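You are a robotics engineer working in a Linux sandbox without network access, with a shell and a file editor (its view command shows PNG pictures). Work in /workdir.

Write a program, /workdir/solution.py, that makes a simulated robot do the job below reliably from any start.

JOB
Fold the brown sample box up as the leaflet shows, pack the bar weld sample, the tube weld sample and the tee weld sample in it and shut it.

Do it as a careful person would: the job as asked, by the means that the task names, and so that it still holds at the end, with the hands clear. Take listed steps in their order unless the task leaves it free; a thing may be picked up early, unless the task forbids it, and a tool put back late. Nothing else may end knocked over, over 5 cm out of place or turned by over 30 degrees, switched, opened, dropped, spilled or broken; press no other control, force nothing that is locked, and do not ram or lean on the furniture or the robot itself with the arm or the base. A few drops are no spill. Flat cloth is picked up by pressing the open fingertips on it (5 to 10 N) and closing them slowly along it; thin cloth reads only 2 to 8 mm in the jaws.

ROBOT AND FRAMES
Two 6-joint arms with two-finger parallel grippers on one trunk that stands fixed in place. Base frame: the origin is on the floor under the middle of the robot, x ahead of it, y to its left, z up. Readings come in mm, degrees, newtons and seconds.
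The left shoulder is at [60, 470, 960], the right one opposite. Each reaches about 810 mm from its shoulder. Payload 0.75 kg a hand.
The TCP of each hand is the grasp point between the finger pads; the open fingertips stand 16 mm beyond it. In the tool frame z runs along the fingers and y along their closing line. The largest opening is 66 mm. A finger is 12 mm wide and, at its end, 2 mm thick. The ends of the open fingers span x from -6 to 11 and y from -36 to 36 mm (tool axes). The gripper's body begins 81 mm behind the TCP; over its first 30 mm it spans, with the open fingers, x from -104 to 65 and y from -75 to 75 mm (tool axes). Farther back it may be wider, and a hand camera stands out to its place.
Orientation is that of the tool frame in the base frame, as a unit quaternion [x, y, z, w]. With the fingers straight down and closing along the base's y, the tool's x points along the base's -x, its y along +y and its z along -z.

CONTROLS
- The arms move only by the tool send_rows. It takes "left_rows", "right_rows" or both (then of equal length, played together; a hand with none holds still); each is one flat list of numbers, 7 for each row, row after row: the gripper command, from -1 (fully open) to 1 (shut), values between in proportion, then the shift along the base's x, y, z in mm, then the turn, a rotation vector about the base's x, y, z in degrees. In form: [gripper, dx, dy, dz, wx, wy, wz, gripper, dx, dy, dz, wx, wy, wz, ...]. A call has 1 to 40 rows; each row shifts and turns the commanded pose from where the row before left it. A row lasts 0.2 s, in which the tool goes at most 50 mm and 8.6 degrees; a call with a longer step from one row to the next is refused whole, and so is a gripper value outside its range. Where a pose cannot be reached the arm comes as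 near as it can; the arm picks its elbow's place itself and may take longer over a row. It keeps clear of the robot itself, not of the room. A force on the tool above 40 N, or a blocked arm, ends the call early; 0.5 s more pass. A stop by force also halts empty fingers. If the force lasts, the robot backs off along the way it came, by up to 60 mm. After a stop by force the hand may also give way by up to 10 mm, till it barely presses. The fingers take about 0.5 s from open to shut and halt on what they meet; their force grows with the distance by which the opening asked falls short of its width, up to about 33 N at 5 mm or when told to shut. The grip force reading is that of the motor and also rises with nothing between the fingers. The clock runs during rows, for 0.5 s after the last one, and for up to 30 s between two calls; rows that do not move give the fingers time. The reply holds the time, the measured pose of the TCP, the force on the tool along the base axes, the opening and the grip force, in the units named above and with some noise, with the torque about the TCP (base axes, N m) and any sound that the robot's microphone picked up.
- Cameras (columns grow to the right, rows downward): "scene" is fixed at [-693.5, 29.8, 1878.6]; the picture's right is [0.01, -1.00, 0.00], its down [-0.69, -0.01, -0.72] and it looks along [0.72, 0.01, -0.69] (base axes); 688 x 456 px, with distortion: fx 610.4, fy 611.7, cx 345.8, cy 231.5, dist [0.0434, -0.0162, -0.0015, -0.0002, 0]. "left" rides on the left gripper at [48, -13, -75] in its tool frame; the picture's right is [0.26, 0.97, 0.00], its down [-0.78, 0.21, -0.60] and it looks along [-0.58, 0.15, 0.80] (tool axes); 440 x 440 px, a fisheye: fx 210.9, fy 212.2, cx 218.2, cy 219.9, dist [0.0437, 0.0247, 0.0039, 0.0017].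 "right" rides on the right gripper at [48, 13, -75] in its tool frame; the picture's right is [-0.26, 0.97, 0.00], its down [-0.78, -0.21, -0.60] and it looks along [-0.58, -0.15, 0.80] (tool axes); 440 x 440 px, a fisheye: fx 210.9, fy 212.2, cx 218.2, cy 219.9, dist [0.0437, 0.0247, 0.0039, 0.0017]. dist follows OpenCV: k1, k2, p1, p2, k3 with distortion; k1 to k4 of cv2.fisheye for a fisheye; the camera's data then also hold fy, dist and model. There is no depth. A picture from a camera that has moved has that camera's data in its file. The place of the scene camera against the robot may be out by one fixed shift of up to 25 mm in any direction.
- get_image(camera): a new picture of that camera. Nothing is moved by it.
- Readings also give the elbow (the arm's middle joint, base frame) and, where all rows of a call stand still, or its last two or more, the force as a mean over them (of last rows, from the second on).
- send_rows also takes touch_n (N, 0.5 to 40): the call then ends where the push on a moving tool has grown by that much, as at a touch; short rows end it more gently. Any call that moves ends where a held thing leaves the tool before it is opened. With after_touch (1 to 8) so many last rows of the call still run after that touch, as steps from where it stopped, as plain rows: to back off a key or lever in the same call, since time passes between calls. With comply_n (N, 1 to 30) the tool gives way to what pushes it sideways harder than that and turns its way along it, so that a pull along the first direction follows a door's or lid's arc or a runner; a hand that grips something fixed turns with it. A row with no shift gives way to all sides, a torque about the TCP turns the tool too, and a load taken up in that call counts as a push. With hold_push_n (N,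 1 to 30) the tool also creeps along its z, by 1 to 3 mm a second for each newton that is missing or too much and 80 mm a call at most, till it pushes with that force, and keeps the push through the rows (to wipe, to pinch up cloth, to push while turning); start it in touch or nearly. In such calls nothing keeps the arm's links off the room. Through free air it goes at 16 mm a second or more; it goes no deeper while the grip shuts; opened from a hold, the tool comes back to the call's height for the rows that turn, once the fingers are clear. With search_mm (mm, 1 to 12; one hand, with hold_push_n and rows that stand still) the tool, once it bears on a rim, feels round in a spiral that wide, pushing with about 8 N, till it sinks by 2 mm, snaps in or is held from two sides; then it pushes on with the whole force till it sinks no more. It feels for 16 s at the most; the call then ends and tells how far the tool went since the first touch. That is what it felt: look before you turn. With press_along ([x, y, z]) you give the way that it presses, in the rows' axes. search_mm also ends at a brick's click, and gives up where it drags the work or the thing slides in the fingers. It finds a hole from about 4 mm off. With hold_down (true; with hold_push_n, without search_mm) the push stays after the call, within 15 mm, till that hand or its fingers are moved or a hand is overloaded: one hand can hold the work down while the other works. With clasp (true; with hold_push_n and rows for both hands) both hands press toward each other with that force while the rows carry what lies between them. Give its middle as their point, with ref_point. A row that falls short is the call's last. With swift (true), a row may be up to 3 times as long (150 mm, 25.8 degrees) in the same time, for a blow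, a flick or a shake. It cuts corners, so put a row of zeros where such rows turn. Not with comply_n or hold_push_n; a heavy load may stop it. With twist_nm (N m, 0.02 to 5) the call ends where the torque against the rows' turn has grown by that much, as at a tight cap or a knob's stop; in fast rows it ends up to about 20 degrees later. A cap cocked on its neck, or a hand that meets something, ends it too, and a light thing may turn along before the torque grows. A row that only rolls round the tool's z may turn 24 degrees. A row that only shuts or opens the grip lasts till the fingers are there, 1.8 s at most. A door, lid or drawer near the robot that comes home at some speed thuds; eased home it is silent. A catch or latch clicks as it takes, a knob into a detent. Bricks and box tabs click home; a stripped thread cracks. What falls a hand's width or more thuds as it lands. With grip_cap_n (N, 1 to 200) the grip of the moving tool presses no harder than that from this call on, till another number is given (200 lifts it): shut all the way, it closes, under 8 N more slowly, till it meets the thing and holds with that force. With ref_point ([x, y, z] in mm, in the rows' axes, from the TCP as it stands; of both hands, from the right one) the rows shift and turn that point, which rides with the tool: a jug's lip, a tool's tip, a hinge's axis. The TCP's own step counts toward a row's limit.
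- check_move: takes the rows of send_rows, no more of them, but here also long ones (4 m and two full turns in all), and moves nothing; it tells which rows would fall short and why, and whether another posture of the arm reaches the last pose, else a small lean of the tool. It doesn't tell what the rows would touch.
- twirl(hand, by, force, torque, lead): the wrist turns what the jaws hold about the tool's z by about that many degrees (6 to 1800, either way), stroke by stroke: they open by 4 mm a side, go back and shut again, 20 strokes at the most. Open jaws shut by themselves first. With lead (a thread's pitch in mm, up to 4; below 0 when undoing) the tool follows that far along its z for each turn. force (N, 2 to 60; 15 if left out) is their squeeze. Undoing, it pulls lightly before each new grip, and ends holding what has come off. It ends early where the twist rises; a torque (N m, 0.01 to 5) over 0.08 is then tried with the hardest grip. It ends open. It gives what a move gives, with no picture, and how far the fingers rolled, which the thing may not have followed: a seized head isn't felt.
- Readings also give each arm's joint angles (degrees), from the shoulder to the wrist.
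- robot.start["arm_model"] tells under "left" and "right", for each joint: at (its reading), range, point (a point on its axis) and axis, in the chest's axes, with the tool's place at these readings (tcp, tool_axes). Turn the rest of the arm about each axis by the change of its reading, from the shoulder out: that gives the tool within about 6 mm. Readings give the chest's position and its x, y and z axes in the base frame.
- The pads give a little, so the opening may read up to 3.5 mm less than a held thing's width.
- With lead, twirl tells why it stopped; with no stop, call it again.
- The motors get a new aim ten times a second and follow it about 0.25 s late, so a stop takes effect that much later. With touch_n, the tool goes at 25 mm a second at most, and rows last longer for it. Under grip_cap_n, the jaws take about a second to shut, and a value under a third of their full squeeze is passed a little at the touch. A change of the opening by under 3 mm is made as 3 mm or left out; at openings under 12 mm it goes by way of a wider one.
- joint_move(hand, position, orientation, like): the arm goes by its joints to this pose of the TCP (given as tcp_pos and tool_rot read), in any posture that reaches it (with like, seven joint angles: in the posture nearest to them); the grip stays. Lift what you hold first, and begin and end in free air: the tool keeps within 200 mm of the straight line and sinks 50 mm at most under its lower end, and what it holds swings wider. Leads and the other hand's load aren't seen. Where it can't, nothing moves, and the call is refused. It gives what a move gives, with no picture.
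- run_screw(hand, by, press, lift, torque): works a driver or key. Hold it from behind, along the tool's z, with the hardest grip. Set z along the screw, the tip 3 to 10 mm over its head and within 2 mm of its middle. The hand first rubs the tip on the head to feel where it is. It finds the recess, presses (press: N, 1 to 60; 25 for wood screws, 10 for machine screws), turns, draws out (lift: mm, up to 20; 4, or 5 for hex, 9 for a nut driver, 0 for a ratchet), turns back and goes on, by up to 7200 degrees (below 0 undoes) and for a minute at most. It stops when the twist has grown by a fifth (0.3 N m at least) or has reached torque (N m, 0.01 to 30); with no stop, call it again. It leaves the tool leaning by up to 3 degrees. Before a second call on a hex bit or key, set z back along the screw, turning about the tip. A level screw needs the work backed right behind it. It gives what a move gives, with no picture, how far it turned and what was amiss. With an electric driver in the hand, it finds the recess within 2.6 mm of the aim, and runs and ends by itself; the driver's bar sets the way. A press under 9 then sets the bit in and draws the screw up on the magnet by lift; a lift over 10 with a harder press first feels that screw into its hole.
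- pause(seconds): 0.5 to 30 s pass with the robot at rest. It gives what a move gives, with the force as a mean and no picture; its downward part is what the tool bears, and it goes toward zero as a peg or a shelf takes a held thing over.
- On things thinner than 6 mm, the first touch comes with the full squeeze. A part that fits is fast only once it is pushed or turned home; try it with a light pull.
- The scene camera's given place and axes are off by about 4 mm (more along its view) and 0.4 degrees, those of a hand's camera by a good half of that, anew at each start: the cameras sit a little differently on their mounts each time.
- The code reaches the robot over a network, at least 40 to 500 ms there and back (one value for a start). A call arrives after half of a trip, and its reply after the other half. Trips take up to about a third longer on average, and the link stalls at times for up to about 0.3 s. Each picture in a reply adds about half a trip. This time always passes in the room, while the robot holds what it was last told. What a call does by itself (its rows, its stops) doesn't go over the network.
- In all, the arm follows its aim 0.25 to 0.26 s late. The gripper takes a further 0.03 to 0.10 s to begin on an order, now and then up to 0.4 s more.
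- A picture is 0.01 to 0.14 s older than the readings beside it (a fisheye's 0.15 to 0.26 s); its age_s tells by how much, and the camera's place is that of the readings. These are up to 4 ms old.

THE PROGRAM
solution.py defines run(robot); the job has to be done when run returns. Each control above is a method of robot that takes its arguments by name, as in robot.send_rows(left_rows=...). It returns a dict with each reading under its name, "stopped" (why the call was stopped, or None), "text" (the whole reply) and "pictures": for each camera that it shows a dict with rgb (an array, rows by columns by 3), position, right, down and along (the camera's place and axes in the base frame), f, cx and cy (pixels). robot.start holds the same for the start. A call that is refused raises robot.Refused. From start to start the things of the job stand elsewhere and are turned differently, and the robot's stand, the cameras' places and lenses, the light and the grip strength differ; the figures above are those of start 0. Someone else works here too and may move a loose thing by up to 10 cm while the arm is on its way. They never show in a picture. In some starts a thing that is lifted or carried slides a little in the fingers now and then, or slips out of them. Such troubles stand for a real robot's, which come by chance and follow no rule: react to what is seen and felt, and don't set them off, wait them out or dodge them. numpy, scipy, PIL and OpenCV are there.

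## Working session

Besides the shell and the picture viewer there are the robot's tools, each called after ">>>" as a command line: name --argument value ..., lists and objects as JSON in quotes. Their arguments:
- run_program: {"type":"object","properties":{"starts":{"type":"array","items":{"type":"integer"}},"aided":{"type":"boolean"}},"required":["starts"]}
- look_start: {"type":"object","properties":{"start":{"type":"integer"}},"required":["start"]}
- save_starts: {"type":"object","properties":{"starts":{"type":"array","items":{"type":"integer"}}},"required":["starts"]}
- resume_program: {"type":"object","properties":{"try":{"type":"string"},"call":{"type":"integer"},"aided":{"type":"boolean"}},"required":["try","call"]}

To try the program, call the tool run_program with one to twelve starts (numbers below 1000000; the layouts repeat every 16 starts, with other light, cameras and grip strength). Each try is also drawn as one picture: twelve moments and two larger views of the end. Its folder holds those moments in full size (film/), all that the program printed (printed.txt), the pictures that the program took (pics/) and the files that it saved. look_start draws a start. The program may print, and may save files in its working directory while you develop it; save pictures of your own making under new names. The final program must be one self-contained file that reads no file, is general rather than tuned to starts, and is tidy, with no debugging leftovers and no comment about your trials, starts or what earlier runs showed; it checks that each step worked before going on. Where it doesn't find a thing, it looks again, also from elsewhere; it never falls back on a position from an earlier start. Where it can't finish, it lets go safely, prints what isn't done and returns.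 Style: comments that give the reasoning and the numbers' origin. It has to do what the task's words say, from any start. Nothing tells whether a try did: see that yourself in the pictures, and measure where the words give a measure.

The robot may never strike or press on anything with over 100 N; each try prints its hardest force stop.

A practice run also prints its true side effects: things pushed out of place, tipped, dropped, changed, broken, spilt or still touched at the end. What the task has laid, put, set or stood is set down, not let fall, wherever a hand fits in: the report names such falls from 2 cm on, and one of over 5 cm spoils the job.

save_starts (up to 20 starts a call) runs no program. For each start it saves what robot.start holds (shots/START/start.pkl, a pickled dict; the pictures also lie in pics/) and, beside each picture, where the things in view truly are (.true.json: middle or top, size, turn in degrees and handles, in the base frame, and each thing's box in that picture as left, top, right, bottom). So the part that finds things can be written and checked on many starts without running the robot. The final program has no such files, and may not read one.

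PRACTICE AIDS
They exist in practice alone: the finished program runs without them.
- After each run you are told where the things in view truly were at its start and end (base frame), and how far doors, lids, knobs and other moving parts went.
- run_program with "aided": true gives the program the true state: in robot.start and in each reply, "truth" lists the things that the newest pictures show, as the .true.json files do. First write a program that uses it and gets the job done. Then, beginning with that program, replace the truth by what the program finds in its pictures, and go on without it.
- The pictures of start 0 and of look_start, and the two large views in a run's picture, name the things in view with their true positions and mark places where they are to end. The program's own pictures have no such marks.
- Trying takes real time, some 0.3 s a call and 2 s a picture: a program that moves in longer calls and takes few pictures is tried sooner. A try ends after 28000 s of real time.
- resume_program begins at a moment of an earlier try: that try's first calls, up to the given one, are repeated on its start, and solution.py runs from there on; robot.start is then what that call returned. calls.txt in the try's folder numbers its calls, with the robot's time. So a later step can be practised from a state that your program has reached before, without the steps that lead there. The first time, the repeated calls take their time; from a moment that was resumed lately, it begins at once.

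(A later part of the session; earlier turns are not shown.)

>>> run_program --starts '[112,113,114,115,116,118,119,121,122,123,124,126]'

```text
start 112: the program ran to its end; ended at 1248 s after 609 calls; force stops 0; side effects: none; picture: runs/082_start112/film.png
truly, at the start (base frame, mm): brown sample box middle [283.0, 299.0, 741.0], turned -118.0 degrees; bar weld sample middle [558.0, 14.0, 748.0], turned 141.0 degrees; brown sample box inside top [284.0, 298.0, 743.0], turned -118.0 degrees; tube weld sample middle [570.0, -139.0, 750.0], turned -153.0 degrees; tee weld sample middle [372.0, 20.0, 750.0], turned -37.0 degrees; brown sample box back wall middle [376.0, 249.0, 741.0], turned to -0.0 degrees (shut 90.0, open 0.0); brown sample box left back ear middle [430.0, 352.0, 741.0], turned to 0.0 degrees (shut 90.0, open 0.0); brown sample box left side middle [337.0, 401.0, 741.0], turned to 0.0 degrees (shut 90.0, open 0.0); brown sample box lid middle [465.0, 202.0, 741.0], turned to 0.0 degrees (shut 90.0, open 0.0); brown sample box left lid wing middle [517.0, 294.0, 741.0], turned to 0.0 degrees (shut 90.0, open 0.0); brown sample box right back ear middle [322.0, 148.0, 741.0], turned to 0.0 degrees (shut 90.0, open 0.0); brown sample box right side middle [229.0, 197.0, 741.0], turned to 0.0 degrees (shut 90.0, open 0.0); brown sample box front wall middle [189.0, 349.0, 741.0], turned to -0.0 degrees (shut 90.0, open 0.0); brown sample box left front ear middle [242.0, 451.0, 741.0], turned to -0.0 degrees (shut 90.0, open 0.0); leaflet middle [623.0, 422.0, 873.0], turned -36.0 degrees; brown sample box right lid wing middle [418.0, 108.0, 741.0], turned to 0.0 degrees (shut 90.0, open 0.0)
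truly, at the end (base frame, mm): brown sample box inside top [355.0, 60.0, 743.0], turned -15.0 degrees; leaflet middle [623.0, 422.0, 873.0], turned -36.0 degrees
truly, parts that move: brown sample box back wall turns from 90 (shut) to 0 (open) degrees: -0 at the start, -1.8 to 87.4 on the way, 87.4 at the end; brown sample box left back ear turns from 90 (shut) to 0 (open) degrees: 0 at the start, -20.5 to 147.2 on the way, 89.4 at the end; brown sample box left side turns from 90 (shut) to 0 (open) degrees: 0 at the start, 0 to 145.3 on the way, 89.6 at the end; brown sample box lid turns from 90 (shut) to 0 (open) degrees: 0 at the start, -1.4 to 93 on the way, 93 at the end; brown sample box left lid wing turns from 90 (shut) to 0 (open) degrees: 0 at the start, 0 to 160.8 on the way, 89.8 at the end; brown sample box right back ear turns from 90 (shut) to 0 (open) degrees: 0 at the start, -17.8 to 146.8 on the way, 89.4 at the end; brown sample box right side turns from 90 (shut) to 0 (open) degrees: 0 at the start, 0 to 144.2 on the way, 89.6 at the end; brown sample box front wall turns from 90 (shut) to 0 (open) degrees: -0 at the start, -0.9 to 90.5 on the way, 89.4 at the end
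The box is folded, packed and shut.

start 113: the program ran to its end; ended at 1326 s after 632 calls; force stops 0; side effects: none; picture: runs/082_start113/film.png
truly, at the start (base frame, mm): brown sample box middle [388.0, 59.0, 741.0], turned 1.0 degrees; bar weld sample middle [589.0, -182.0, 748.0], turned -49.0 degrees; brown sample box inside top [388.0, 60.0, 743.0], turned 1.0 degrees; tube weld sample middle [497.0, -300.0, 750.0], turned -108.0 degrees; tee weld sample middle [334.0, -276.0, 750.0], turned -48.0 degrees; brown sample box left side middle [272.0, 57.0, 741.0], turned to 0.0 degrees (shut 90.0, open 0.0); brown sample box front wall middle [390.0, -47.0, 741.0], turned to -0.0 degrees (shut 90.0, open 0.0); brown sample box left front ear middle [274.0, -51.0, 741.0], turned to -0.0 degrees (shut 90.0, open 0.0); brown sample box wall top middle [390.0, -75.0, 741.0], turned to -0.0 degrees (shut 90.0, open 0.0); brown sample box back wall middle [386.0, 164.0, 741.0], turned to -0.0 degrees (shut 90.0, open 0.0); brown sample box inner wall middle [390.0, -101.0, 741.0], turned to 0.0 degrees (shut 90.0, open 0.0); brown sample box left back ear middle [271.0, 162.0, 741.0], turned to 0.0 degrees (shut 90.0, open 0.0); brown sample box right side middle [504.0, 60.0, 741.0], turned to 0.0 degrees (shut 90.0, open 0.0); brown sample box right front ear middle [505.0, -47.0, 741.0], turned to -0.0 degrees (shut 90.0, open 0.0); brown sample box right back ear middle [502.0, 166.0, 741.0], turned to 0.0 degrees (shut 90.0, open 0.0); brown sample box lid middle [385.0, 265.0, 741.0], turned to 0.0 degrees (shut 90.0, open 0.0)
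truly, at the end (base frame, mm): brown sample box middle [351.0, 101.0, 741.0], turned -10.0 degrees
truly, parts that move: brown sample box left side turns from 90 (shut) to 0 (open) degrees: 0 at the start, 0 to 146.3 on the way, 89.6 at the end; brown sample box front wall turns from 90 (shut) to 0 (open) degrees: -0 at the start, -1.8 to 90.6 on the way, 89.4 at the end; brown sample box left front ear turns from 90 (shut) to 0 (open) degrees: -0 at the start, -22.8 to 147.7 on the way, 89.6 at the end; brown sample box wall top turns from 90 (shut) to 0 (open) degrees: -0 at the start, -0.2 to 92.4 on the way, 90.6 at the end; brown sample box back wall turns from 90 (shut) to 0 (open) degrees: -0 at the start, -1.9 to 87.4 on the way, 87.4 at the end; brown sample box inner wall turns from 90 (shut) to 0 (open) degrees: 0 at the start, 0 to 150 on the way, 88.5 at the end; brown sample box left back ear turns from 90 (shut) to 0 (open) degrees: 0 at the start, -23.1 to 148 on the way, 89.4 at the end; brown sample box right side turns from 90 (shut) to 0 (open) degrees: 0 at the start, 0 to 144.5 on the way, 89.8 at the end
To pack the three weld samples: the sample is not in the jaws; looking again.
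The box is folded, packed and shut.

start 114: the program ran to its end; ended at 1182 s after 595 calls; force stops 1, the hardest at 41 N; side effects: none; picture: runs/082_start114/film.png
truly, at the start (base frame, mm): brown sample box middle [468.0, 6.0, 741.0], turned -8.0 degrees; bar weld sample middle [605.0, -251.0, 748.0], turned 0.0 degrees; brown sample box inside top [468.0, 8.0, 743.0], turned -8.0 degrees; tube weld sample middle [627.0, -157.0, 750.0], turned -109.0 degrees; tee weld sample middle [462.0, -240.0, 750.0], turned -28.0 degrees; brown sample box left side middle [353.0, 22.0, 741.0], turned to 0.0 degrees (shut 90.0, open 0.0); brown sample box left back ear middle [368.0, 126.0, 741.0], turned to 0.0 degrees (shut 90.0, open 0.0); brown sample box back wall middle [482.0, 111.0, 741.0], turned to -0.0 degrees (shut 90.0, open 0.0); brown sample box left front ear middle [339.0, -85.0, 741.0], turned to -0.0 degrees (shut 90.0, open 0.0); brown sample box left lid wing middle [391.0, 228.0, 741.0], turned to 0.0 degrees (shut 90.0, open 0.0); brown sample box inner wall middle [447.0, -152.0, 741.0], turned to 0.0 degrees (shut 90.0, open 0.0); brown sample box front wall middle [454.0, -98.0, 741.0], turned to -0.0 degrees (shut 90.0, open 0.0); brown sample box lid middle [495.0, 211.0, 741.0], turned to 0.0 degrees (shut 90.0, open 0.0); brown sample box wall top middle [450.0, -126.0, 741.0], turned to -0.0 degrees (shut 90.0, open 0.0); brown sample box right side middle [583.0, -9.0, 741.0], turned to 0.0 degrees (shut 90.0, open 0.0); brown sample box right back ear middle [596.0, 95.0, 741.0], turned to 0.0 degrees (shut 90.0, open 0.0)
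truly, at the end (base frame, mm): brown sample box middle [357.0, 89.0, 741.0], turned -11.0 degrees; brown sample box inside top [357.0, 91.0, 743.0], turned -11.0 degrees
truly, parts that move: brown sample box left side turns from 90 (shut) to 0 (open) degrees: 0 at the start, 0 to 146.5 on the way, 89.6 at the end; brown sample box left back ear turns from 90 (shut) to 0 (open) degrees: 0 at the start, -22.9 to 147.8 on the way, 89.4 at the end; brown sample box back wall turns from 90 (shut) to 0 (open) degrees: -0 at the start, -2 to 87.4 on the way, 87.4 at the end; brown sample box left front ear turns from 90 (shut) to 0 (open) degrees: -0 at the start, -22.6 to 148 on the way, 89.6 at the end; brown sample box left lid wing turns from 90 (shut) to 0 (open) degrees: 0 at the start, 0 to 159.1 on the way, 89.6 at the end; brown sample box inner wall turns from 90 (shut) to 0 (open) degrees: 0 at the start, 0 to 150.7 on the way, 90.5 at the end; brown sample box front wall turns from 90 (shut) to 0 (open) degrees: -0 at the start, -1.6 to 90.6 on the way, 89.4 at the end; brown sample box lid turns from 90 (shut) to 0 (open) degrees: 0 at the start, -0.9 to 93.5 on the way, 93.5 at the end
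To fold up the left wing: stopped in row 2 (left hand): the force on the tool passed its limit at 41 N (the readings are from after the stop); the commanded pose is now the measured one; looking again.
The box is folded, packed and shut.

start 115: the program ran to its end; ended at 1110 s after 562 calls; force stops 0; side effects: none; picture: runs/082_start115/film.png
truly, at the start (base frame, mm): brown sample box middle [321.0, 294.0, 741.0], turned 45.0 degrees; bar weld sample middle [582.0, 143.0, 748.0], turned 106.0 degrees; brown sample box inside top [320.0, 296.0, 743.0], turned 45.0 degrees; tube weld sample middle [545.0, 249.0, 750.0], turned 34.0 degrees; tee weld sample middle [452.0, -155.0, 750.0], turned -48.0 degrees; brown sample box left front ear middle [315.0, 137.0, 741.0], turned to -0.0 degrees (shut 90.0, open 0.0); brown sample box left side middle [239.0, 213.0, 741.0], turned to 0.0 degrees (shut 90.0, open 0.0); brown sample box inner wall middle [434.0, 181.0, 741.0], turned to 0.0 degrees (shut 90.0, open 0.0); brown sample box wall top middle [415.0, 200.0, 741.0], turned to -0.0 degrees (shut 90.0, open 0.0); brown sample box front wall middle [396.0, 220.0, 741.0], turned to -0.0 degrees (shut 90.0, open 0.0); brown sample box right side middle [403.0, 376.0, 741.0], turned to 0.0 degrees (shut 90.0, open 0.0); brown sample box back wall middle [246.0, 369.0, 741.0], turned to -0.0 degrees (shut 90.0, open 0.0); brown sample box right front ear middle [479.0, 300.0, 741.0], turned to -0.0 degrees (shut 90.0, open 0.0); brown sample box right back ear middle [329.0, 451.0, 741.0], turned to 0.0 degrees (shut 90.0, open 0.0); brown sample box left back ear middle [165.0, 287.0, 741.0], turned to 0.0 degrees (shut 90.0,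 open 0.0); brown sample box lid middle [175.0, 440.0, 741.0], turned to 0.0 degrees (shut 90.0, open 0.0)
truly, at the end (base frame, mm): brown sample box middle [376.0, 89.0, 741.0], turned -19.0 degrees; brown sample box inside top [376.0, 91.0, 743.0], turned -19.0 degrees; leaflet middle [606.0, 468.0, 873.0], turned -55.0 degrees
truly, parts that move: brown sample box left front ear turns from 90 (shut) to 0 (open) degrees: -0 at the start, -25 to 147.1 on the way, 89.6 at the end; brown sample box left side turns from 90 (shut) to 0 (open) degrees: 0 at the start, 0 to 147.2 on the way, 89.6 at the end; brown sample box inner wall turns from 90 (shut) to 0 (open) degrees: 0 at the start, 0 to 144.4 on the way, 89.9 at the end; brown sample box wall top turns from 90 (shut) to 0 (open) degrees: -0 at the start, -0.4 to 91.1 on the way, 89.3 at the end; brown sample box front wall turns from 90 (shut) to 0 (open) degrees: -0 at the start, -2.8 to 90.6 on the way, 89.4 at the end; brown sample box right side turns from 90 (shut) to 0 (open) degrees: 0 at the start, 0 to 146.1 on the way, 89.6 at the end; brown sample box back wall turns from 90 (shut) to 0 (open) degrees: -0 at the start, -1.5 to 87.4 on the way, 87.4 at the end; brown sample box right front ear turns from 90 (shut) to 0 (open) degrees: -0 at the start, -22.1 to 147.4 on the way, 89.6 at the end
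The box is folded, packed and shut.

start 116: the program ran to its end; ended at 1234 s after 576 calls; force stops 2, the hardest at 54 N; side effects: none; picture: runs/082_start116/film.png
truly, at the start (base frame, mm): brown sample box middle [380.0, 249.0, 741.0], turned 71.0 degrees; bar weld sample middle [409.0, -130.0, 748.0], turned 116.0 degrees; brown sample box inside top [378.0, 250.0, 743.0], turned 71.0 degrees; tube weld sample middle [552.0, -6.0, 750.0], turned -60.0 degrees; tee weld sample middle [602.0, -158.0, 750.0], turned -4.0 degrees; brown sample box back wall middle [280.0, 284.0, 741.0], turned to -0.0 degrees (shut 90.0, open 0.0); brown sample box left side middle [343.0, 140.0, 741.0], turned to 0.0 degrees (shut 90.0, open 0.0); brown sample box left back ear middle [243.0, 174.0, 741.0], turned to 0.0 degrees (shut 90.0, open 0.0); brown sample box right side middle [417.0, 359.0, 741.0], turned to 0.0 degrees (shut 90.0, open 0.0); brown sample box front wall middle [480.0, 215.0, 741.0], turned to -0.0 degrees (shut 90.0, open 0.0); brown sample box right back ear middle [318.0, 393.0, 741.0], turned to 0.0 degrees (shut 90.0, open 0.0); brown sample box wall top middle [506.0, 206.0, 741.0], turned to -0.0 degrees (shut 90.0, open 0.0); brown sample box left front ear middle [444.0, 105.0, 741.0], turned to -0.0 degrees (shut 90.0, open 0.0); brown sample box lid middle [185.0, 316.0, 741.0], turned to 0.0 degrees (shut 90.0, open 0.0); brown sample box right front ear middle [519.0, 324.0, 741.0], turned to -0.0 degrees (shut 90.0, open 0.0); brown sample box inner wall middle [531.0, 198.0, 741.0], turned to 0.0 degrees (shut 90.0, open 0.0)
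truly, at the end (base frame, mm): brown sample box inside top [359.0, 84.0, 743.0], turned -14.0 degrees
truly, parts that move: brown sample box back wall turns from 90 (shut) to 0 (open) degrees: -0 at the start, -1.5 to 87.4 on the way, 87.4 at the end; brown sample box left side turns from 90 (shut) to 0 (open) degrees: 0 at the start, 0 to 144.1 on the way, 89.6 at the end; brown sample box left back ear turns from 90 (shut) to 0 (open) degrees: 0 at the start, -17.5 to 147.8 on the way, 89.4 at the end; brown sample box right side turns from 90 (shut) to 0 (open) degrees: 0 at the start, 0 to 146.9 on the way, 89.6 at the end; brown sample box front wall turns from 90 (shut) to 0 (open) degrees: -0 at the start, -1.2 to 90.6 on the way, 89.4 at the end; brown sample box right back ear turns from 90 (shut) to 0 (open) degrees: 0 at the start, -24.9 to 147.5 on the way, 89.4 at the end; brown sample box wall top turns from 90 (shut) to 0 (open) degrees: -0 at the start, -0.5 to 92.5 on the way, 90.8 at the end; brown sample box left front ear turns from 90 (shut) to 0 (open) degrees: -0 at the start, -17.2 to 147.8 on the way, 89.6 at the end
To roll the inner wall over and latch it: the right arm fell short; looking again.
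To fold up the flap: stopped in row 2 (left hand): the force on the tool passed its limit at 54 N (the readings are from after the stop); the commanded pose is now the measured one; looking again.
To pack the three weld samples: the sample is not where it was seen; looking again.
To pack the three weld samples: the sample is not where it was seen; looking again.
The box is folded, packed and shut.

start 118: the program ran to its end; ended at 1291 s after 631 calls; force stops 0; side effects: none; picture: runs/082_start118/film.png
truly, at the start (base frame, mm): brown sample box middle [352.0, 190.0, 741.0], turned 49.0 degrees; bar weld sample middle [613.0, -78.0, 748.0], turned -22.0 degrees; brown sample box inside top [350.0, 191.0, 743.0], turned 49.0 degrees; tube weld sample middle [525.0, -29.0, 750.0], turned 65.0 degrees; tee weld sample middle [419.0, -110.0, 750.0], turned -42.0 degrees; brown sample box right side middle [428.0, 277.0, 741.0], turned to 0.0 degrees (shut 90.0, open 0.0); brown sample box left front ear middle [356.0, 33.0, 741.0], turned to -0.0 degrees (shut 90.0, open 0.0); brown sample box right back ear middle [349.0, 346.0, 741.0], turned to 0.0 degrees (shut 90.0, open 0.0); brown sample box right front ear middle [509.0, 206.0, 741.0], turned to -0.0 degrees (shut 90.0, open 0.0); brown sample box back wall middle [272.0, 260.0, 741.0], turned to -0.0 degrees (shut 90.0, open 0.0); brown sample box front wall middle [431.0, 121.0, 741.0], turned to -0.0 degrees (shut 90.0, open 0.0); brown sample box wall top middle [452.0, 102.0, 741.0], turned to -0.0 degrees (shut 90.0, open 0.0); leaflet middle [673.0, 335.0, 873.0], turned -43.0 degrees; brown sample box left side middle [275.0, 103.0, 741.0], turned to 0.0 degrees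 (shut 90.0, open 0.0); brown sample box inner wall middle [472.0, 85.0, 741.0], turned to 0.0 degrees (shut 90.0, open 0.0); brown sample box right lid wing middle [264.0, 408.0, 741.0], turned to 0.0 degrees (shut 90.0, open 0.0)
truly, at the end (base frame, mm): brown sample box inside top [349.0, 95.0, 743.0], turned -2.0 degrees
truly, parts that move: brown sample box right side turns from 90 (shut) to 0 (open) degrees: 0 at the start, 0 to 144.5 on the way, 89.6 at the end; brown sample box left front ear turns from 90 (shut) to 0 (open) degrees: -0 at the start, -19.8 to 147.5 on the way, 89.6 at the end; brown sample box right back ear turns from 90 (shut) to 0 (open) degrees: 0 at the start, -18.5 to 146.6 on the way, 89.4 at the end; brown sample box right front ear turns from 90 (shut) to 0 (open) degrees: -0 at the start, -18.2 to 142.8 on the way, 89.6 at the end; brown sample box back wall turns from 90 (shut) to 0 (open) degrees: -0 at the start, -1.2 to 87.4 on the way, 87.4 at the end; brown sample box front wall turns from 90 (shut) to 0 (open) degrees: -0 at the start, -2.7 to 90.6 on the way, 89.4 at the end; brown sample box wall top turns from 90 (shut) to 0 (open) degrees: -0 at the start, -0.4 to 88.2 on the way, 86.8 at the end; brown sample box left side turns from 90 (shut) to 0 (open) degrees: 0 at the start, 0 to 145.1 on the way, 89.6 at the end
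The box is folded, packed and shut.

start 119: the program ran to its end; ended at 1163 s after 585 calls; force stops 1, the hardest at 40 N; side effects: none; picture: runs/082_start119/film.png
truly, at the start (base frame, mm): brown sample box middle [474.0, 31.0, 741.0], turned 12.0 degrees; bar weld sample middle [509.0, -228.0, 748.0], turned 30.0 degrees; brown sample box inside top [474.0, 33.0, 743.0], turned 12.0 degrees; tube weld sample middle [392.0, -260.0, 750.0], turned 177.0 degrees; tee weld sample middle [554.0, -343.0, 750.0], turned -90.0 degrees; brown sample box left back ear middle [339.0, 110.0, 741.0], turned to 0.0 degrees (shut 90.0, open 0.0); brown sample box left side middle [361.0, 7.0, 741.0], turned to 0.0 degrees (shut 90.0, open 0.0); brown sample box back wall middle [452.0, 134.0, 741.0], turned to -0.0 degrees (shut 90.0, open 0.0); brown sample box inner wall middle [507.0, -126.0, 741.0], turned to 0.0 degrees (shut 90.0, open 0.0); brown sample box left lid wing middle [328.0, 214.0, 741.0], turned to 0.0 degrees (shut 90.0, open 0.0); brown sample box wall top middle [502.0, -99.0, 741.0], turned to -0.0 degrees (shut 90.0, open 0.0); brown sample box left front ear middle [383.0, -98.0, 741.0], turned to -0.0 degrees (shut 90.0, open 0.0); brown sample box lid middle [431.0, 233.0, 741.0], turned to 0.0 degrees (shut 90.0, open 0.0); brown sample box front wall middle [496.0, -73.0, 741.0], turned to -0.0 degrees (shut 90.0, open 0.0); brown sample box right back ear middle [565.0, 158.0, 741.0], turned to 0.0 degrees (shut 90.0, open 0.0); brown sample box right side middle [587.0, 55.0, 741.0], turned to 0.0 degrees (shut 90.0, open 0.0)
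truly, at the end (base frame, mm): brown sample box inside top [424.0, 65.0, 743.0], turned -29.0 degrees
truly, parts that move: brown sample box left back ear turns from 90 (shut) to 0 (open) degrees: 0 at the start, -25.7 to 147.7 on the way, 89.4 at the end; brown sample box left side turns from 90 (shut) to 0 (open) degrees: 0 at the start, 0 to 147.3 on the way, 89.6 at the end; brown sample box back wall turns from 90 (shut) to 0 (open) degrees: -0 at the start, -1.6 to 87.4 on the way, 87.4 at the end; brown sample box inner wall turns from 90 (shut) to 0 (open) degrees: 0 at the start, 0 to 151.6 on the way, 91 at the end; brown sample box left lid wing turns from 90 (shut) to 0 (open) degrees: 0 at the start, 0 to 155.6 on the way, 89.6 at the end; brown sample box wall top turns from 90 (shut) to 0 (open) degrees: -0 at the start, -1.2 to 89.9 on the way, 88.2 at the end; brown sample box left front ear turns from 90 (shut) to 0 (open) degrees: -0 at the start, -25.3 to 148.4 on the way, 89.6 at the end; brown sample box lid turns from 90 (shut) to 0 (open) degrees: 0 at the start, -0.8 to 93.2 on the way, 93.2 at the end
To fold up the right wing: stopped in row 4 (left hand): the force on the tool passed its limit at 40 N (the readings are from after the stop); the commanded pose is now the measured one; looking again.
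To pack the three weld samples: the sample is not where it was seen; looking again.
The box is folded, packed and shut.

start 121: the program ran to its end; ended at 1117 s after 551 calls; force stops 0; side effects: none; picture: runs/082_start121/film.png
truly, at the start (base frame, mm): brown sample box middle [430.0, 42.0, 741.0], turned 2.0 degrees; bar weld sample middle [401.0, -226.0, 748.0], turned -79.0 degrees; brown sample box inside top [430.0, 43.0, 743.0], turned 2.0 degrees; tube weld sample middle [325.0, -355.0, 750.0], turned 122.0 degrees; tee weld sample middle [524.0, -385.0, 750.0], turned 137.0 degrees; brown sample box left front ear middle [318.0, -70.0, 741.0], turned to -0.0 degrees (shut 90.0, open 0.0); brown sample box left side middle [314.0, 37.0, 741.0], turned to 0.0 degrees (shut 90.0, open 0.0); brown sample box front wall middle [434.0, -64.0, 741.0], turned to -0.0 degrees (shut 90.0, open 0.0); brown sample box wall top middle [435.0, -92.0, 741.0], turned to -0.0 degrees (shut 90.0, open 0.0); brown sample box left back ear middle [311.0, 142.0, 741.0], turned to 0.0 degrees (shut 90.0, open 0.0); brown sample box inner wall middle [436.0, -118.0, 741.0], turned to 0.0 degrees (shut 90.0, open 0.0); brown sample box back wall middle [426.0, 147.0, 741.0], turned to -0.0 degrees (shut 90.0, open 0.0); brown sample box right front ear middle [549.0, -62.0, 741.0], turned to -0.0 degrees (shut 90.0, open 0.0); brown sample box right side middle [545.0, 46.0, 741.0], turned to 0.0 degrees (shut 90.0, open 0.0); brown sample box left lid wing middle [317.0, 247.0, 741.0], turned to 0.0 degrees (shut 90.0, open 0.0); brown sample box lid middle [422.0, 248.0, 741.0], turned to 0.0 degrees (shut 90.0, open 0.0)
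truly, at the end (base frame, mm): brown sample box inside top [389.0, 105.0, 743.0], turned -8.0 degrees
truly, parts that move: brown sample box left front ear turns from 90 (shut) to 0 (open) degrees: -0 at the start, -22.3 to 148.2 on the way, 89.6 at the end; brown sample box left side turns from 90 (shut) to 0 (open) degrees: 0 at the start, 0 to 146.2 on the way, 89.6 at the end; brown sample box front wall turns from 90 (shut) to 0 (open) degrees: -0 at the start, -1 to 90.7 on the way, 89.4 at the end; brown sample box wall top turns from 90 (shut) to 0 (open) degrees: -0 at the start, -0.4 to 92.7 on the way, 91.2 at the end; brown sample box left back ear turns from 90 (shut) to 0 (open) degrees: 0 at the start, -22.6 to 147.9 on the way, 89.4 at the end; brown sample box inner wall turns from 90 (shut) to 0 (open) degrees: 0 at the start, 0 to 150.9 on the way, 88 at the end; brown sample box back wall turns from 90 (shut) to 0 (open) degrees: -0 at the start, -2 to 87.3 on the way, 87.3 at the end; brown sample box right front ear turns from 90 (shut) to 0 (open) degrees: -0 at the start, -23.1 to 143 on the way, 89.6 at the end
The box is folded, packed and shut.

start 122: the program ran to its end; ended at 1085 s after 546 calls; force stops 0; side effects: none; picture: runs/082_start122/film.png
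truly, at the start (base frame, mm): brown sample box middle [433.0, 253.0, 741.0], turned 26.0 degrees; bar weld sample middle [548.0, 21.0, 748.0], turned -129.0 degrees; brown sample box inside top [432.0, 254.0, 743.0], turned 26.0 degrees; tube weld sample middle [452.0, -31.0, 750.0], turned -51.0 degrees; tee weld sample middle [618.0, 71.0, 750.0], turned 143.0 degrees; brown sample box left front ear middle [377.0, 105.0, 741.0], turned to -0.0 degrees (shut 90.0, open 0.0); brown sample box back wall middle [386.0, 348.0, 741.0], turned to -0.0 degrees (shut 90.0, open 0.0); brown sample box right back ear middle [490.0, 398.0, 742.0], turned to 0.0 degrees (shut 90.0, open 0.0); brown sample box lid middle [342.0, 438.0, 741.0], turned to 0.0 degrees (shut 90.0, open 0.0); brown sample box right lid wing middle [435.0, 487.0, 741.0], turned to 0.0 degrees (shut 90.0, open 0.0); brown sample box right side middle [537.0, 304.0, 741.0], turned to -0.0 degrees (shut 90.0, open 0.0); brown sample box inner wall middle [504.0, 109.0, 741.0], turned to -0.0 degrees (shut 90.0, open 0.0); brown sample box wall top middle [492.0, 133.0, 741.0], turned to -0.0 degrees (shut 90.0, open 0.0); brown sample box left back ear middle [283.0, 296.0, 741.0], turned to 0.0 degrees (shut 90.0, open 0.0); brown sample box front wall middle [480.0, 158.0, 741.0], turned to -0.0 degrees (shut 90.0, open 0.0); leaflet middle [696.0, 388.0, 873.0], turned -37.0 degrees
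truly, at the end (base frame, mm): brown sample box middle [404.0, 99.0, 741.0], turned 10.0 degrees; bar weld sample middle [358.0, 93.0, 751.0], turned -79.0 degrees; brown sample box inside top [403.0, 101.0, 743.0], turned 10.0 degrees; tube weld sample middle [402.0, 102.0, 753.0], turned -80.0 degrees; tee weld sample middle [635.0, 14.0, 750.0], turned 135.0 degrees; brown sample box lid flap middle [361.0, 341.0, 874.0], turned to 65.2 degrees (shut 90.0, open 0.0); brown sample box left lid wing middle [287.0, 259.0, 829.0], turned to 89.1 degrees (shut 90.0, open 0.0); brown sample box lid middle [372.0, 281.0, 812.0], turned to -0.8 degrees (shut 90.0, open 0.0); brown sample box right lid wing middle [459.0, 289.0, 829.0], turned to 90.1 degrees (shut 90.0, open 0.0)
truly, parts that move: brown sample box left front ear turns from 90 (shut) to 0 (open) degrees: -0 at the start, -19.3 to 148.2 on the way, 89.6 at the end; brown sample box back wall turns from 90 (shut) to 0 (open) degrees: -0 at the start, -2.4 to 85.4 on the way, 34.8 at the end; brown sample box right back ear turns from 90 (shut) to 0 (open) degrees: 0 at the start, -17.6 to 147.2 on the way, 84.6 at the end; brown sample box lid turns from 90 (shut) to 0 (open) degrees: 0 at the start, -0.8 to 0.3 on the way, -0.8 at the end; brown sample box right lid wing turns from 90 (shut) to 0 (open) degrees: 0 at the start, 0 to 160.5 on the way, 90.1 at the end; brown sample box right side turns from 90 (shut) to 0 (open) degrees: -0 at the start, -0 to 144.1 on the way, 89.2 at the end; brown sample box inner wall turns from 90 (shut) to 0 (open) degrees: -0 at the start, -0 to 152.8 on the way, 91.1 at the end; brown sample box wall top turns from 90 (shut) to 0 (open) degrees: -0 at the start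, -1 to 89.5 on the way, 88.1 at the end
To pack the three weld samples: the sample is not where it was seen; looking again.
Stopped: the box cannot be brought within reach. Not done: pack the three weld samples; shut the lid.

start 123: the program ran to its end; ended at 1287 s after 577 calls; force stops 0; side effects: none; picture: runs/082_start123/film.png
truly, at the start (base frame, mm): brown sample box middle [302.0, 171.0, 741.0], turned 51.0 degrees; bar weld sample middle [596.0, -97.0, 748.0], turned 4.0 degrees; brown sample box inside top [300.0, 172.0, 743.0], turned 51.0 degrees; tube weld sample middle [395.0, -86.0, 750.0], turned -46.0 degrees; tee weld sample middle [481.0, -150.0, 750.0], turned -67.0 degrees; brown sample box left front ear middle [314.0, 14.0, 741.0], turned to -0.0 degrees (shut 90.0, open 0.0); brown sample box front wall middle [385.0, 105.0, 741.0], turned to -0.0 degrees (shut 90.0, open 0.0); brown sample box inner wall middle [427.0, 71.0, 741.0], turned to 0.0 degrees (shut 90.0, open 0.0); brown sample box left side middle [230.0, 81.0, 741.0], turned to 0.0 degrees (shut 90.0, open 0.0); brown sample box wall top middle [406.0, 88.0, 741.0], turned to -0.0 degrees (shut 90.0, open 0.0); brown sample box right side middle [374.0, 262.0, 741.0], turned to 0.0 degrees (shut 90.0, open 0.0); brown sample box back wall middle [219.0, 237.0, 741.0], turned to -0.0 degrees (shut 90.0, open 0.0); brown sample box right front ear middle [458.0, 195.0, 741.0], turned to -0.0 degrees (shut 90.0, open 0.0); brown sample box left back ear middle [148.0, 146.0, 741.0], turned to 0.0 degrees (shut 90.0, open 0.0); brown sample box right back ear middle [291.0, 327.0, 741.0], turned to 0.0 degrees (shut 90.0, open 0.0); brown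 sample box lid middle [140.0, 300.0, 741.0], turned to 0.0 degrees (shut 90.0, open 0.0)
truly, at the end (base frame, mm): brown sample box inside top [358.0, 107.0, 743.0], turned -10.0 degrees; leaflet middle [638.0, 388.0, 873.0], turned -49.0 degrees
truly, parts that move: brown sample box left front ear turns from 90 (shut) to 0 (open) degrees: -0 at the start, -17.5 to 147.7 on the way, 89.6 at the end; brown sample box front wall turns from 90 (shut) to 0 (open) degrees: -0 at the start, -2 to 90.6 on the way, 89.4 at the end; brown sample box inner wall turns from 90 (shut) to 0 (open) degrees: 0 at the start, 0 to 154.5 on the way, 88.7 at the end; brown sample box left side turns from 90 (shut) to 0 (open) degrees: 0 at the start, 0 to 144.1 on the way, 89.5 at the end; brown sample box wall top turns from 90 (shut) to 0 (open) degrees: -0 at the start, -0.5 to 92.6 on the way, 90.4 at the end; brown sample box right side turns from 90 (shut) to 0 (open) degrees: 0 at the start, 0 to 148.1 on the way, 89.6 at the end; brown sample box back wall turns from 90 (shut) to 0 (open) degrees: -0 at the start, -1.9 to 87.3 on the way, 87.3 at the end; brown sample box right front ear turns from 90 (shut) to 0 (open) degrees: -0 at the start, -27.7 to 147.6 on the way, 89.6 at the end
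To pack the three weld samples: the sample is not where it was seen; looking again.
To pack the three weld samples: the sample is not where it was seen; looking again.
The box is folded, packed and shut.

start 124: the program ran to its end; ended at 1153 s after 587 calls; force stops 0; side effects: none; picture: runs/082_start124/film.png
truly, at the start (base frame, mm): brown sample box middle [466.0, 16.0, 741.0], turned 3.0 degrees; bar weld sample middle [317.0, -193.0, 748.0], turned -50.0 degrees; brown sample box inside top [466.0, 18.0, 743.0], turned 3.0 degrees; tube weld sample middle [539.0, -382.0, 750.0], turned 159.0 degrees; tee weld sample middle [305.0, -298.0, 750.0], turned 79.0 degrees; brown sample box left side middle [350.0, 10.0, 741.0], turned to 0.0 degrees (shut 90.0, open 0.0); brown sample box left back ear middle [345.0, 115.0, 741.0], turned to 0.0 degrees (shut 90.0, open 0.0); brown sample box left front ear middle [356.0, -97.0, 741.0], turned to -0.0 degrees (shut 90.0, open 0.0); brown sample box left lid wing middle [349.0, 220.0, 741.0], turned to 0.0 degrees (shut 90.0, open 0.0); brown sample box back wall middle [460.0, 122.0, 741.0], turned to -0.0 degrees (shut 90.0, open 0.0); brown sample box inner wall middle [474.0, -144.0, 741.0], turned to 0.0 degrees (shut 90.0, open 0.0); brown sample box front wall middle [471.0, -89.0, 741.0], turned to -0.0 degrees (shut 90.0, open 0.0); brown sample box lid middle [455.0, 222.0, 741.0], turned to 0.0 degrees (shut 90.0, open 0.0); brown sample box wall top middle [473.0, -117.0, 741.0], turned to -0.0 degrees (shut 90.0, open 0.0); brown sample box right side middle [581.0, 22.0, 741.0], turned to 0.0 degrees (shut 90.0, open 0.0); brown sample box right back ear middle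 [576.0, 127.0, 741.0], turned to 0.0 degrees (shut 90.0, open 0.0)
truly, at the end (base frame, mm): brown sample box inside top [414.0, 71.0, 743.0], turned -25.0 degrees
truly, parts that move: brown sample box left side turns from 90 (shut) to 0 (open) degrees: 0 at the start, 0 to 146.8 on the way, 89.7 at the end; brown sample box left back ear turns from 90 (shut) to 0 (open) degrees: 0 at the start, -24.7 to 147.7 on the way, 89.4 at the end; brown sample box left front ear turns from 90 (shut) to 0 (open) degrees: -0 at the start, -24.3 to 148.1 on the way, 89.6 at the end; brown sample box left lid wing turns from 90 (shut) to 0 (open) degrees: 0 at the start, 0 to 156.9 on the way, 88.6 at the end; brown sample box back wall turns from 90 (shut) to 0 (open) degrees: -0 at the start, -1.2 to 87.3 on the way, 87.3 at the end; brown sample box inner wall turns from 90 (shut) to 0 (open) degrees: 0 at the start, 0 to 150.6 on the way, 89.4 at the end; brown sample box front wall turns from 90 (shut) to 0 (open) degrees: -0 at the start, -1.7 to 90.6 on the way, 89.4 at the end; brown sample box lid turns from 90 (shut) to 0 (open) degrees: 0 at the start, -0.9 to 92.4 on the way, 92.3 at the end
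The box is folded, packed and shut.

start 126: the program ran to its end; ended at 1123 s after 558 calls; force stops 0; side effects: none; picture: runs/082_start126/film.png
truly, at the start (base frame, mm): brown sample box middle [424.0, 208.0, 741.0], turned 27.0 degrees; bar weld sample middle [385.0, -89.0, 748.0], turned 5.0 degrees; brown sample box inside top [423.0, 209.0, 743.0], turned 27.0 degrees; tube weld sample middle [510.0, -32.0, 750.0], turned 75.0 degrees; tee weld sample middle [646.0, 136.0, 750.0], turned 55.0 degrees; brown sample box back wall middle [375.0, 302.0, 741.0], turned to -0.0 degrees (shut 90.0, open 0.0); brown sample box left back ear middle [273.0, 248.0, 741.0], turned to 0.0 degrees (shut 90.0, open 0.0); brown sample box lid middle [329.0, 391.0, 741.0], turned to 0.0 degrees (shut 90.0, open 0.0); brown sample box left lid wing middle [234.0, 345.0, 741.0], turned to 0.0 degrees (shut 90.0, open 0.0); brown sample box right back ear middle [478.0, 354.0, 741.0], turned to 0.0 degrees (shut 90.0, open 0.0); brown sample box left side middle [321.0, 154.0, 741.0], turned to 0.0 degrees (shut 90.0, open 0.0); brown sample box right lid wing middle [421.0, 442.0, 741.0], turned to 0.0 degrees (shut 90.0, open 0.0); brown sample box right side middle [526.0, 261.0, 741.0], turned to 0.0 degrees (shut 90.0, open 0.0); brown sample box lid flap middle [285.0, 476.0, 741.0], turned to 0.0 degrees (shut 90.0, open 0.0); brown sample box left front ear middle [370.0, 59.0, 741.0], turned to -0.0 degrees (shut 90.0, open 0.0); brown sample box front wall middle [472.0, 114.0, 741.0], turned to -0.0 degrees (shut 90.0, open 0.0)
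truly, at the end (base frame, mm): brown sample box back wall middle [340.0, 265.0, 766.0], turned to 87.3 degrees (shut 90.0, open 0.0); brown sample box lid middle [345.0, 190.0, 790.0], turned to 92.3 degrees (shut 90.0, open 0.0)
truly, parts that move: brown sample box back wall turns from 90 (shut) to 0 (open) degrees: -0 at the start, -2.1 to 87.3 on the way, 87.3 at the end; brown sample box left back ear turns from 90 (shut) to 0 (open) degrees: 0 at the start, -24.1 to 147.9 on the way, 89.4 at the end; brown sample box lid turns from 90 (shut) to 0 (open) degrees: 0 at the start, -0.7 to 92.3 on the way, 92.3 at the end; brown sample box left lid wing turns from 90 (shut) to 0 (open) degrees: 0 at the start, 0 to 159.3 on the way, 90.5 at the end; brown sample box right back ear turns from 90 (shut) to 0 (open) degrees: 0 at the start, -19.1 to 147.6 on the way, 89.4 at the end; brown sample box left side turns from 90 (shut) to 0 (open) degrees: 0 at the start, 0 to 146.7 on the way, 89.5 at the end; brown sample box right lid wing turns from 90 (shut) to 0 (open) degrees: 0 at the start, 0 to 160.2 on the way, 90.1 at the end; brown sample box right side turns from 90 (shut) to 0 (open) degrees: 0 at the start, 0 to 144.7 on the way, 89.5 at the end
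The box is folded, packed and shut.
```

```bash
cd /workdir; cmp sol.py solution.py; cat ends.py; python ends.py 082; sed -n '/^class Pack/,$p' src/7_steps.py
```

```text
"""ends.py RUN [starts]: for each start, the tray before shutting, the last own picture, the last film frame."""
import sys,glob,os,re,numpy as np
from PIL import Image,ImageDraw
runs=sorted(glob.glob(f'runs/{sys.argv[1]}_start*'),key=lambda r:int(r.split('start')[1]))
if len(sys.argv)>2: runs=[r for r in runs if r.split('start')[1] in sys.argv[2:]]
W=330; sheet=Image.new('RGB',(W*3*2,W*((len(runs)+1)//2)))
for k,r in enumerate(runs):
    pics=sorted(glob.glob(r+'/pics/*.png'),key=lambda f:int(os.path.basename(f).split('_')[0]))
    num=[int(os.path.basename(f).split('_')[0]) for f in pics]
    gaps=[i for i in range(len(num)-1) if num[i+1]-num[i]>14]
    before=pics[gaps[-1]]
    film=Image.open(sorted(glob.glob(r+'/film/*'))[-1]).convert('RGB')
    ims=[Image.open(before).crop((70,20,370,320)),Image.open(pics[-1]).crop((70,20,370,320)),film.crop((130,20,510,400))]
    for j,im in enumerate(ims):
        im=im.convert('RGB').resize((W,W),Image.LANCZOS); ImageDraw.Draw(im).text((4,4),r.split('start')[1],fill='yellow')
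        sheet.paste(im,((k%2)*3*W+j*W,(k//2)*W))
sheet.save('v/a.png')
class Pack(Step):
    """Set the samples down side by side in the tray, their long sides along its sides."""

    COUNT = 3
    SLOTS = (0, -48, 48)  # leave a finger's room beside the widest sample, 36 mm
    patience = 14

    def __init__(self, job):
        super().__init__(job, "pack the three weld samples")
        self.packed = []  # where they lie along the tray's x
        self.vain_searches = 0

    def done(self):
        return len(self.packed) >= self.COUNT

    def options(self, side, pitch, grasp):
        """Ways to set down a sample taken at a pitch; up to 15 degrees of that it can right itself."""
        angles, found = self.job.tracker.angles() | Latch.LATCHED, []
        cloud = Shape(angles | {"back wall": max(angles["back wall"], 30)}).cloud()
        balls = hand_balls(grasp.tip + np.outer((0, LIFT), Z), grasp.tool, grasp.gap)
        berth = Berth(balls.reshape(-1, 3), np.tile(HAND_RADII, 2), cloud, side)
        free = sorted(self.SLOTS, key=lambda x: -min([abs(x - other) for other in self.packed] + [40]))
        for x, heading, less in itertools.product(free[:self.COUNT - len(self.packed)], (90, -90), (0, 15)):
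            lean = np.sign(pitch) * max(0, abs(pitch) - less)
            pose = Pose(vec(0, 0, CARD + TIP_HEIGHT), turn(Y, lean) @ tool_axes(-Z, Y), 34)
            way = Way(side, 1, [pose, lifted(pose, LIFT * Z)], x * X, heading)
            if abs(lean) <= 30 and cloud_room(way.balls, way.radii, cloud) > -8:
                found.append((way, berth))
        return found

    def choices(self, sample, sides=SIDES):
        """For each hand and pitch that will do, the best grasp and the options to set down."""
        best = {}
        for grasp in grasps(self.job, sample):
            if grasp[1] in sides:
                best.setdefault(grasp[1:3], grasp)
        least = min((grasp[0] for grasp in best.values()), default=0)
        return [(grasp, self.options(*grasp[1:])) for grasp in best.values() if grasp[0] < least + 20]

    def need(self, sample):
        return [option for _, options in self.choices(sample) for option in options]

    def needs(self):
        return [need for need in map(self.need, self.job.bench.samples) if need]

    def plan(self, sample, sides=SIDES):
        """The grasp and the way to set down that do best together, where the box now lies."""
        pairs = [(grasp[0] - min(margin, 20), grasp, option[0])
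                 for grasp, options in self.choices(sample, sides) if options
                 for margin, option in zip(self.job.margins(options), options) if margin >= self.job.caution - 3]
        if not pairs:
            raise Setback("no hand can bring the sample to the tray")
        _, (_, side, _, pose), way = min(pairs, key=lambda pair: pair[0])
        return self.job.arms[side], pose, way

    def act(self):
        job = self.job
        if not job.bench.samples:
            job.search(1)
            self.count_in_tray()
            self.vain_searches = 0 if job.bench.samples or self.done() else self.vain_searches + 1
            if self.vain_searches == 3:
                raise GiveUp("a sample is not to be found")
            return
        sample = max(job.bench.samples, key=lambda s: max(job.margins(self.need(s)), default=-999))
        try:
            job.arrange(self.need(sample), park=False)
        except OutOfReach:
            slide_sample(job, job.bench.sample_near(sample.centre, 130), job.tracker.shape().cloud())
            return
        arm, pose, _ = self.plan(job.bench.sample_near(sample.centre, 130))
        _, pose, way = self.plan(inspect(job, arm, pose), [arm.side])
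        self.fetch(arm, pose, Hand(job, way))

    def fetch(self, arm, pose, hand):
        setting, above = (key._replace(gap=0) for key in hand.way.keys)
        with carrying(self.job, arm, pose):
            self.job.travel(arm, hand.world(above), rest=2, load=LOAD)
            check_load(arm)
            self.job.confirm(arm)
            set_down(arm, hand.world(setting))
        self.packed.append(hand.way.origin[0])
        self.job.tracker.may_have_moved()

    def check(self):
        """Make sure of the latest sample: it hides over half of a patch of 30 by 60 mm in its slot."""
        view, tracker = self.job.look(), self.job.tracker
        if self.packed:
            patch = bench_grid(3, CARD + 8, 0, (-15, -30), (16, 31)).reshape(-1, 3) + self.packed[-1] * X
            patch = placed(patch, tracker.place()[None], tracker.height())
            in_view = view.shows(patch) & (tracker.shape().crossings(view.eye, patch[0]).min(1) > 1)
            if (in_view & (pick_up(view.kind, view.project(patch)) > 0.5)).mean() > 0.8:
                print("A sample is not where it was set down; looking for it.")
                self.packed.pop()
                self.count_in_tray()

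    def count_in_tray(self):
        """Note samples that have come to lie in the tray otherwise than by being set there."""
        for x in self.job.samples_in_tray():
            if all(abs(x - other) > 18 for other in self.packed):
                self.packed.append(x)
```

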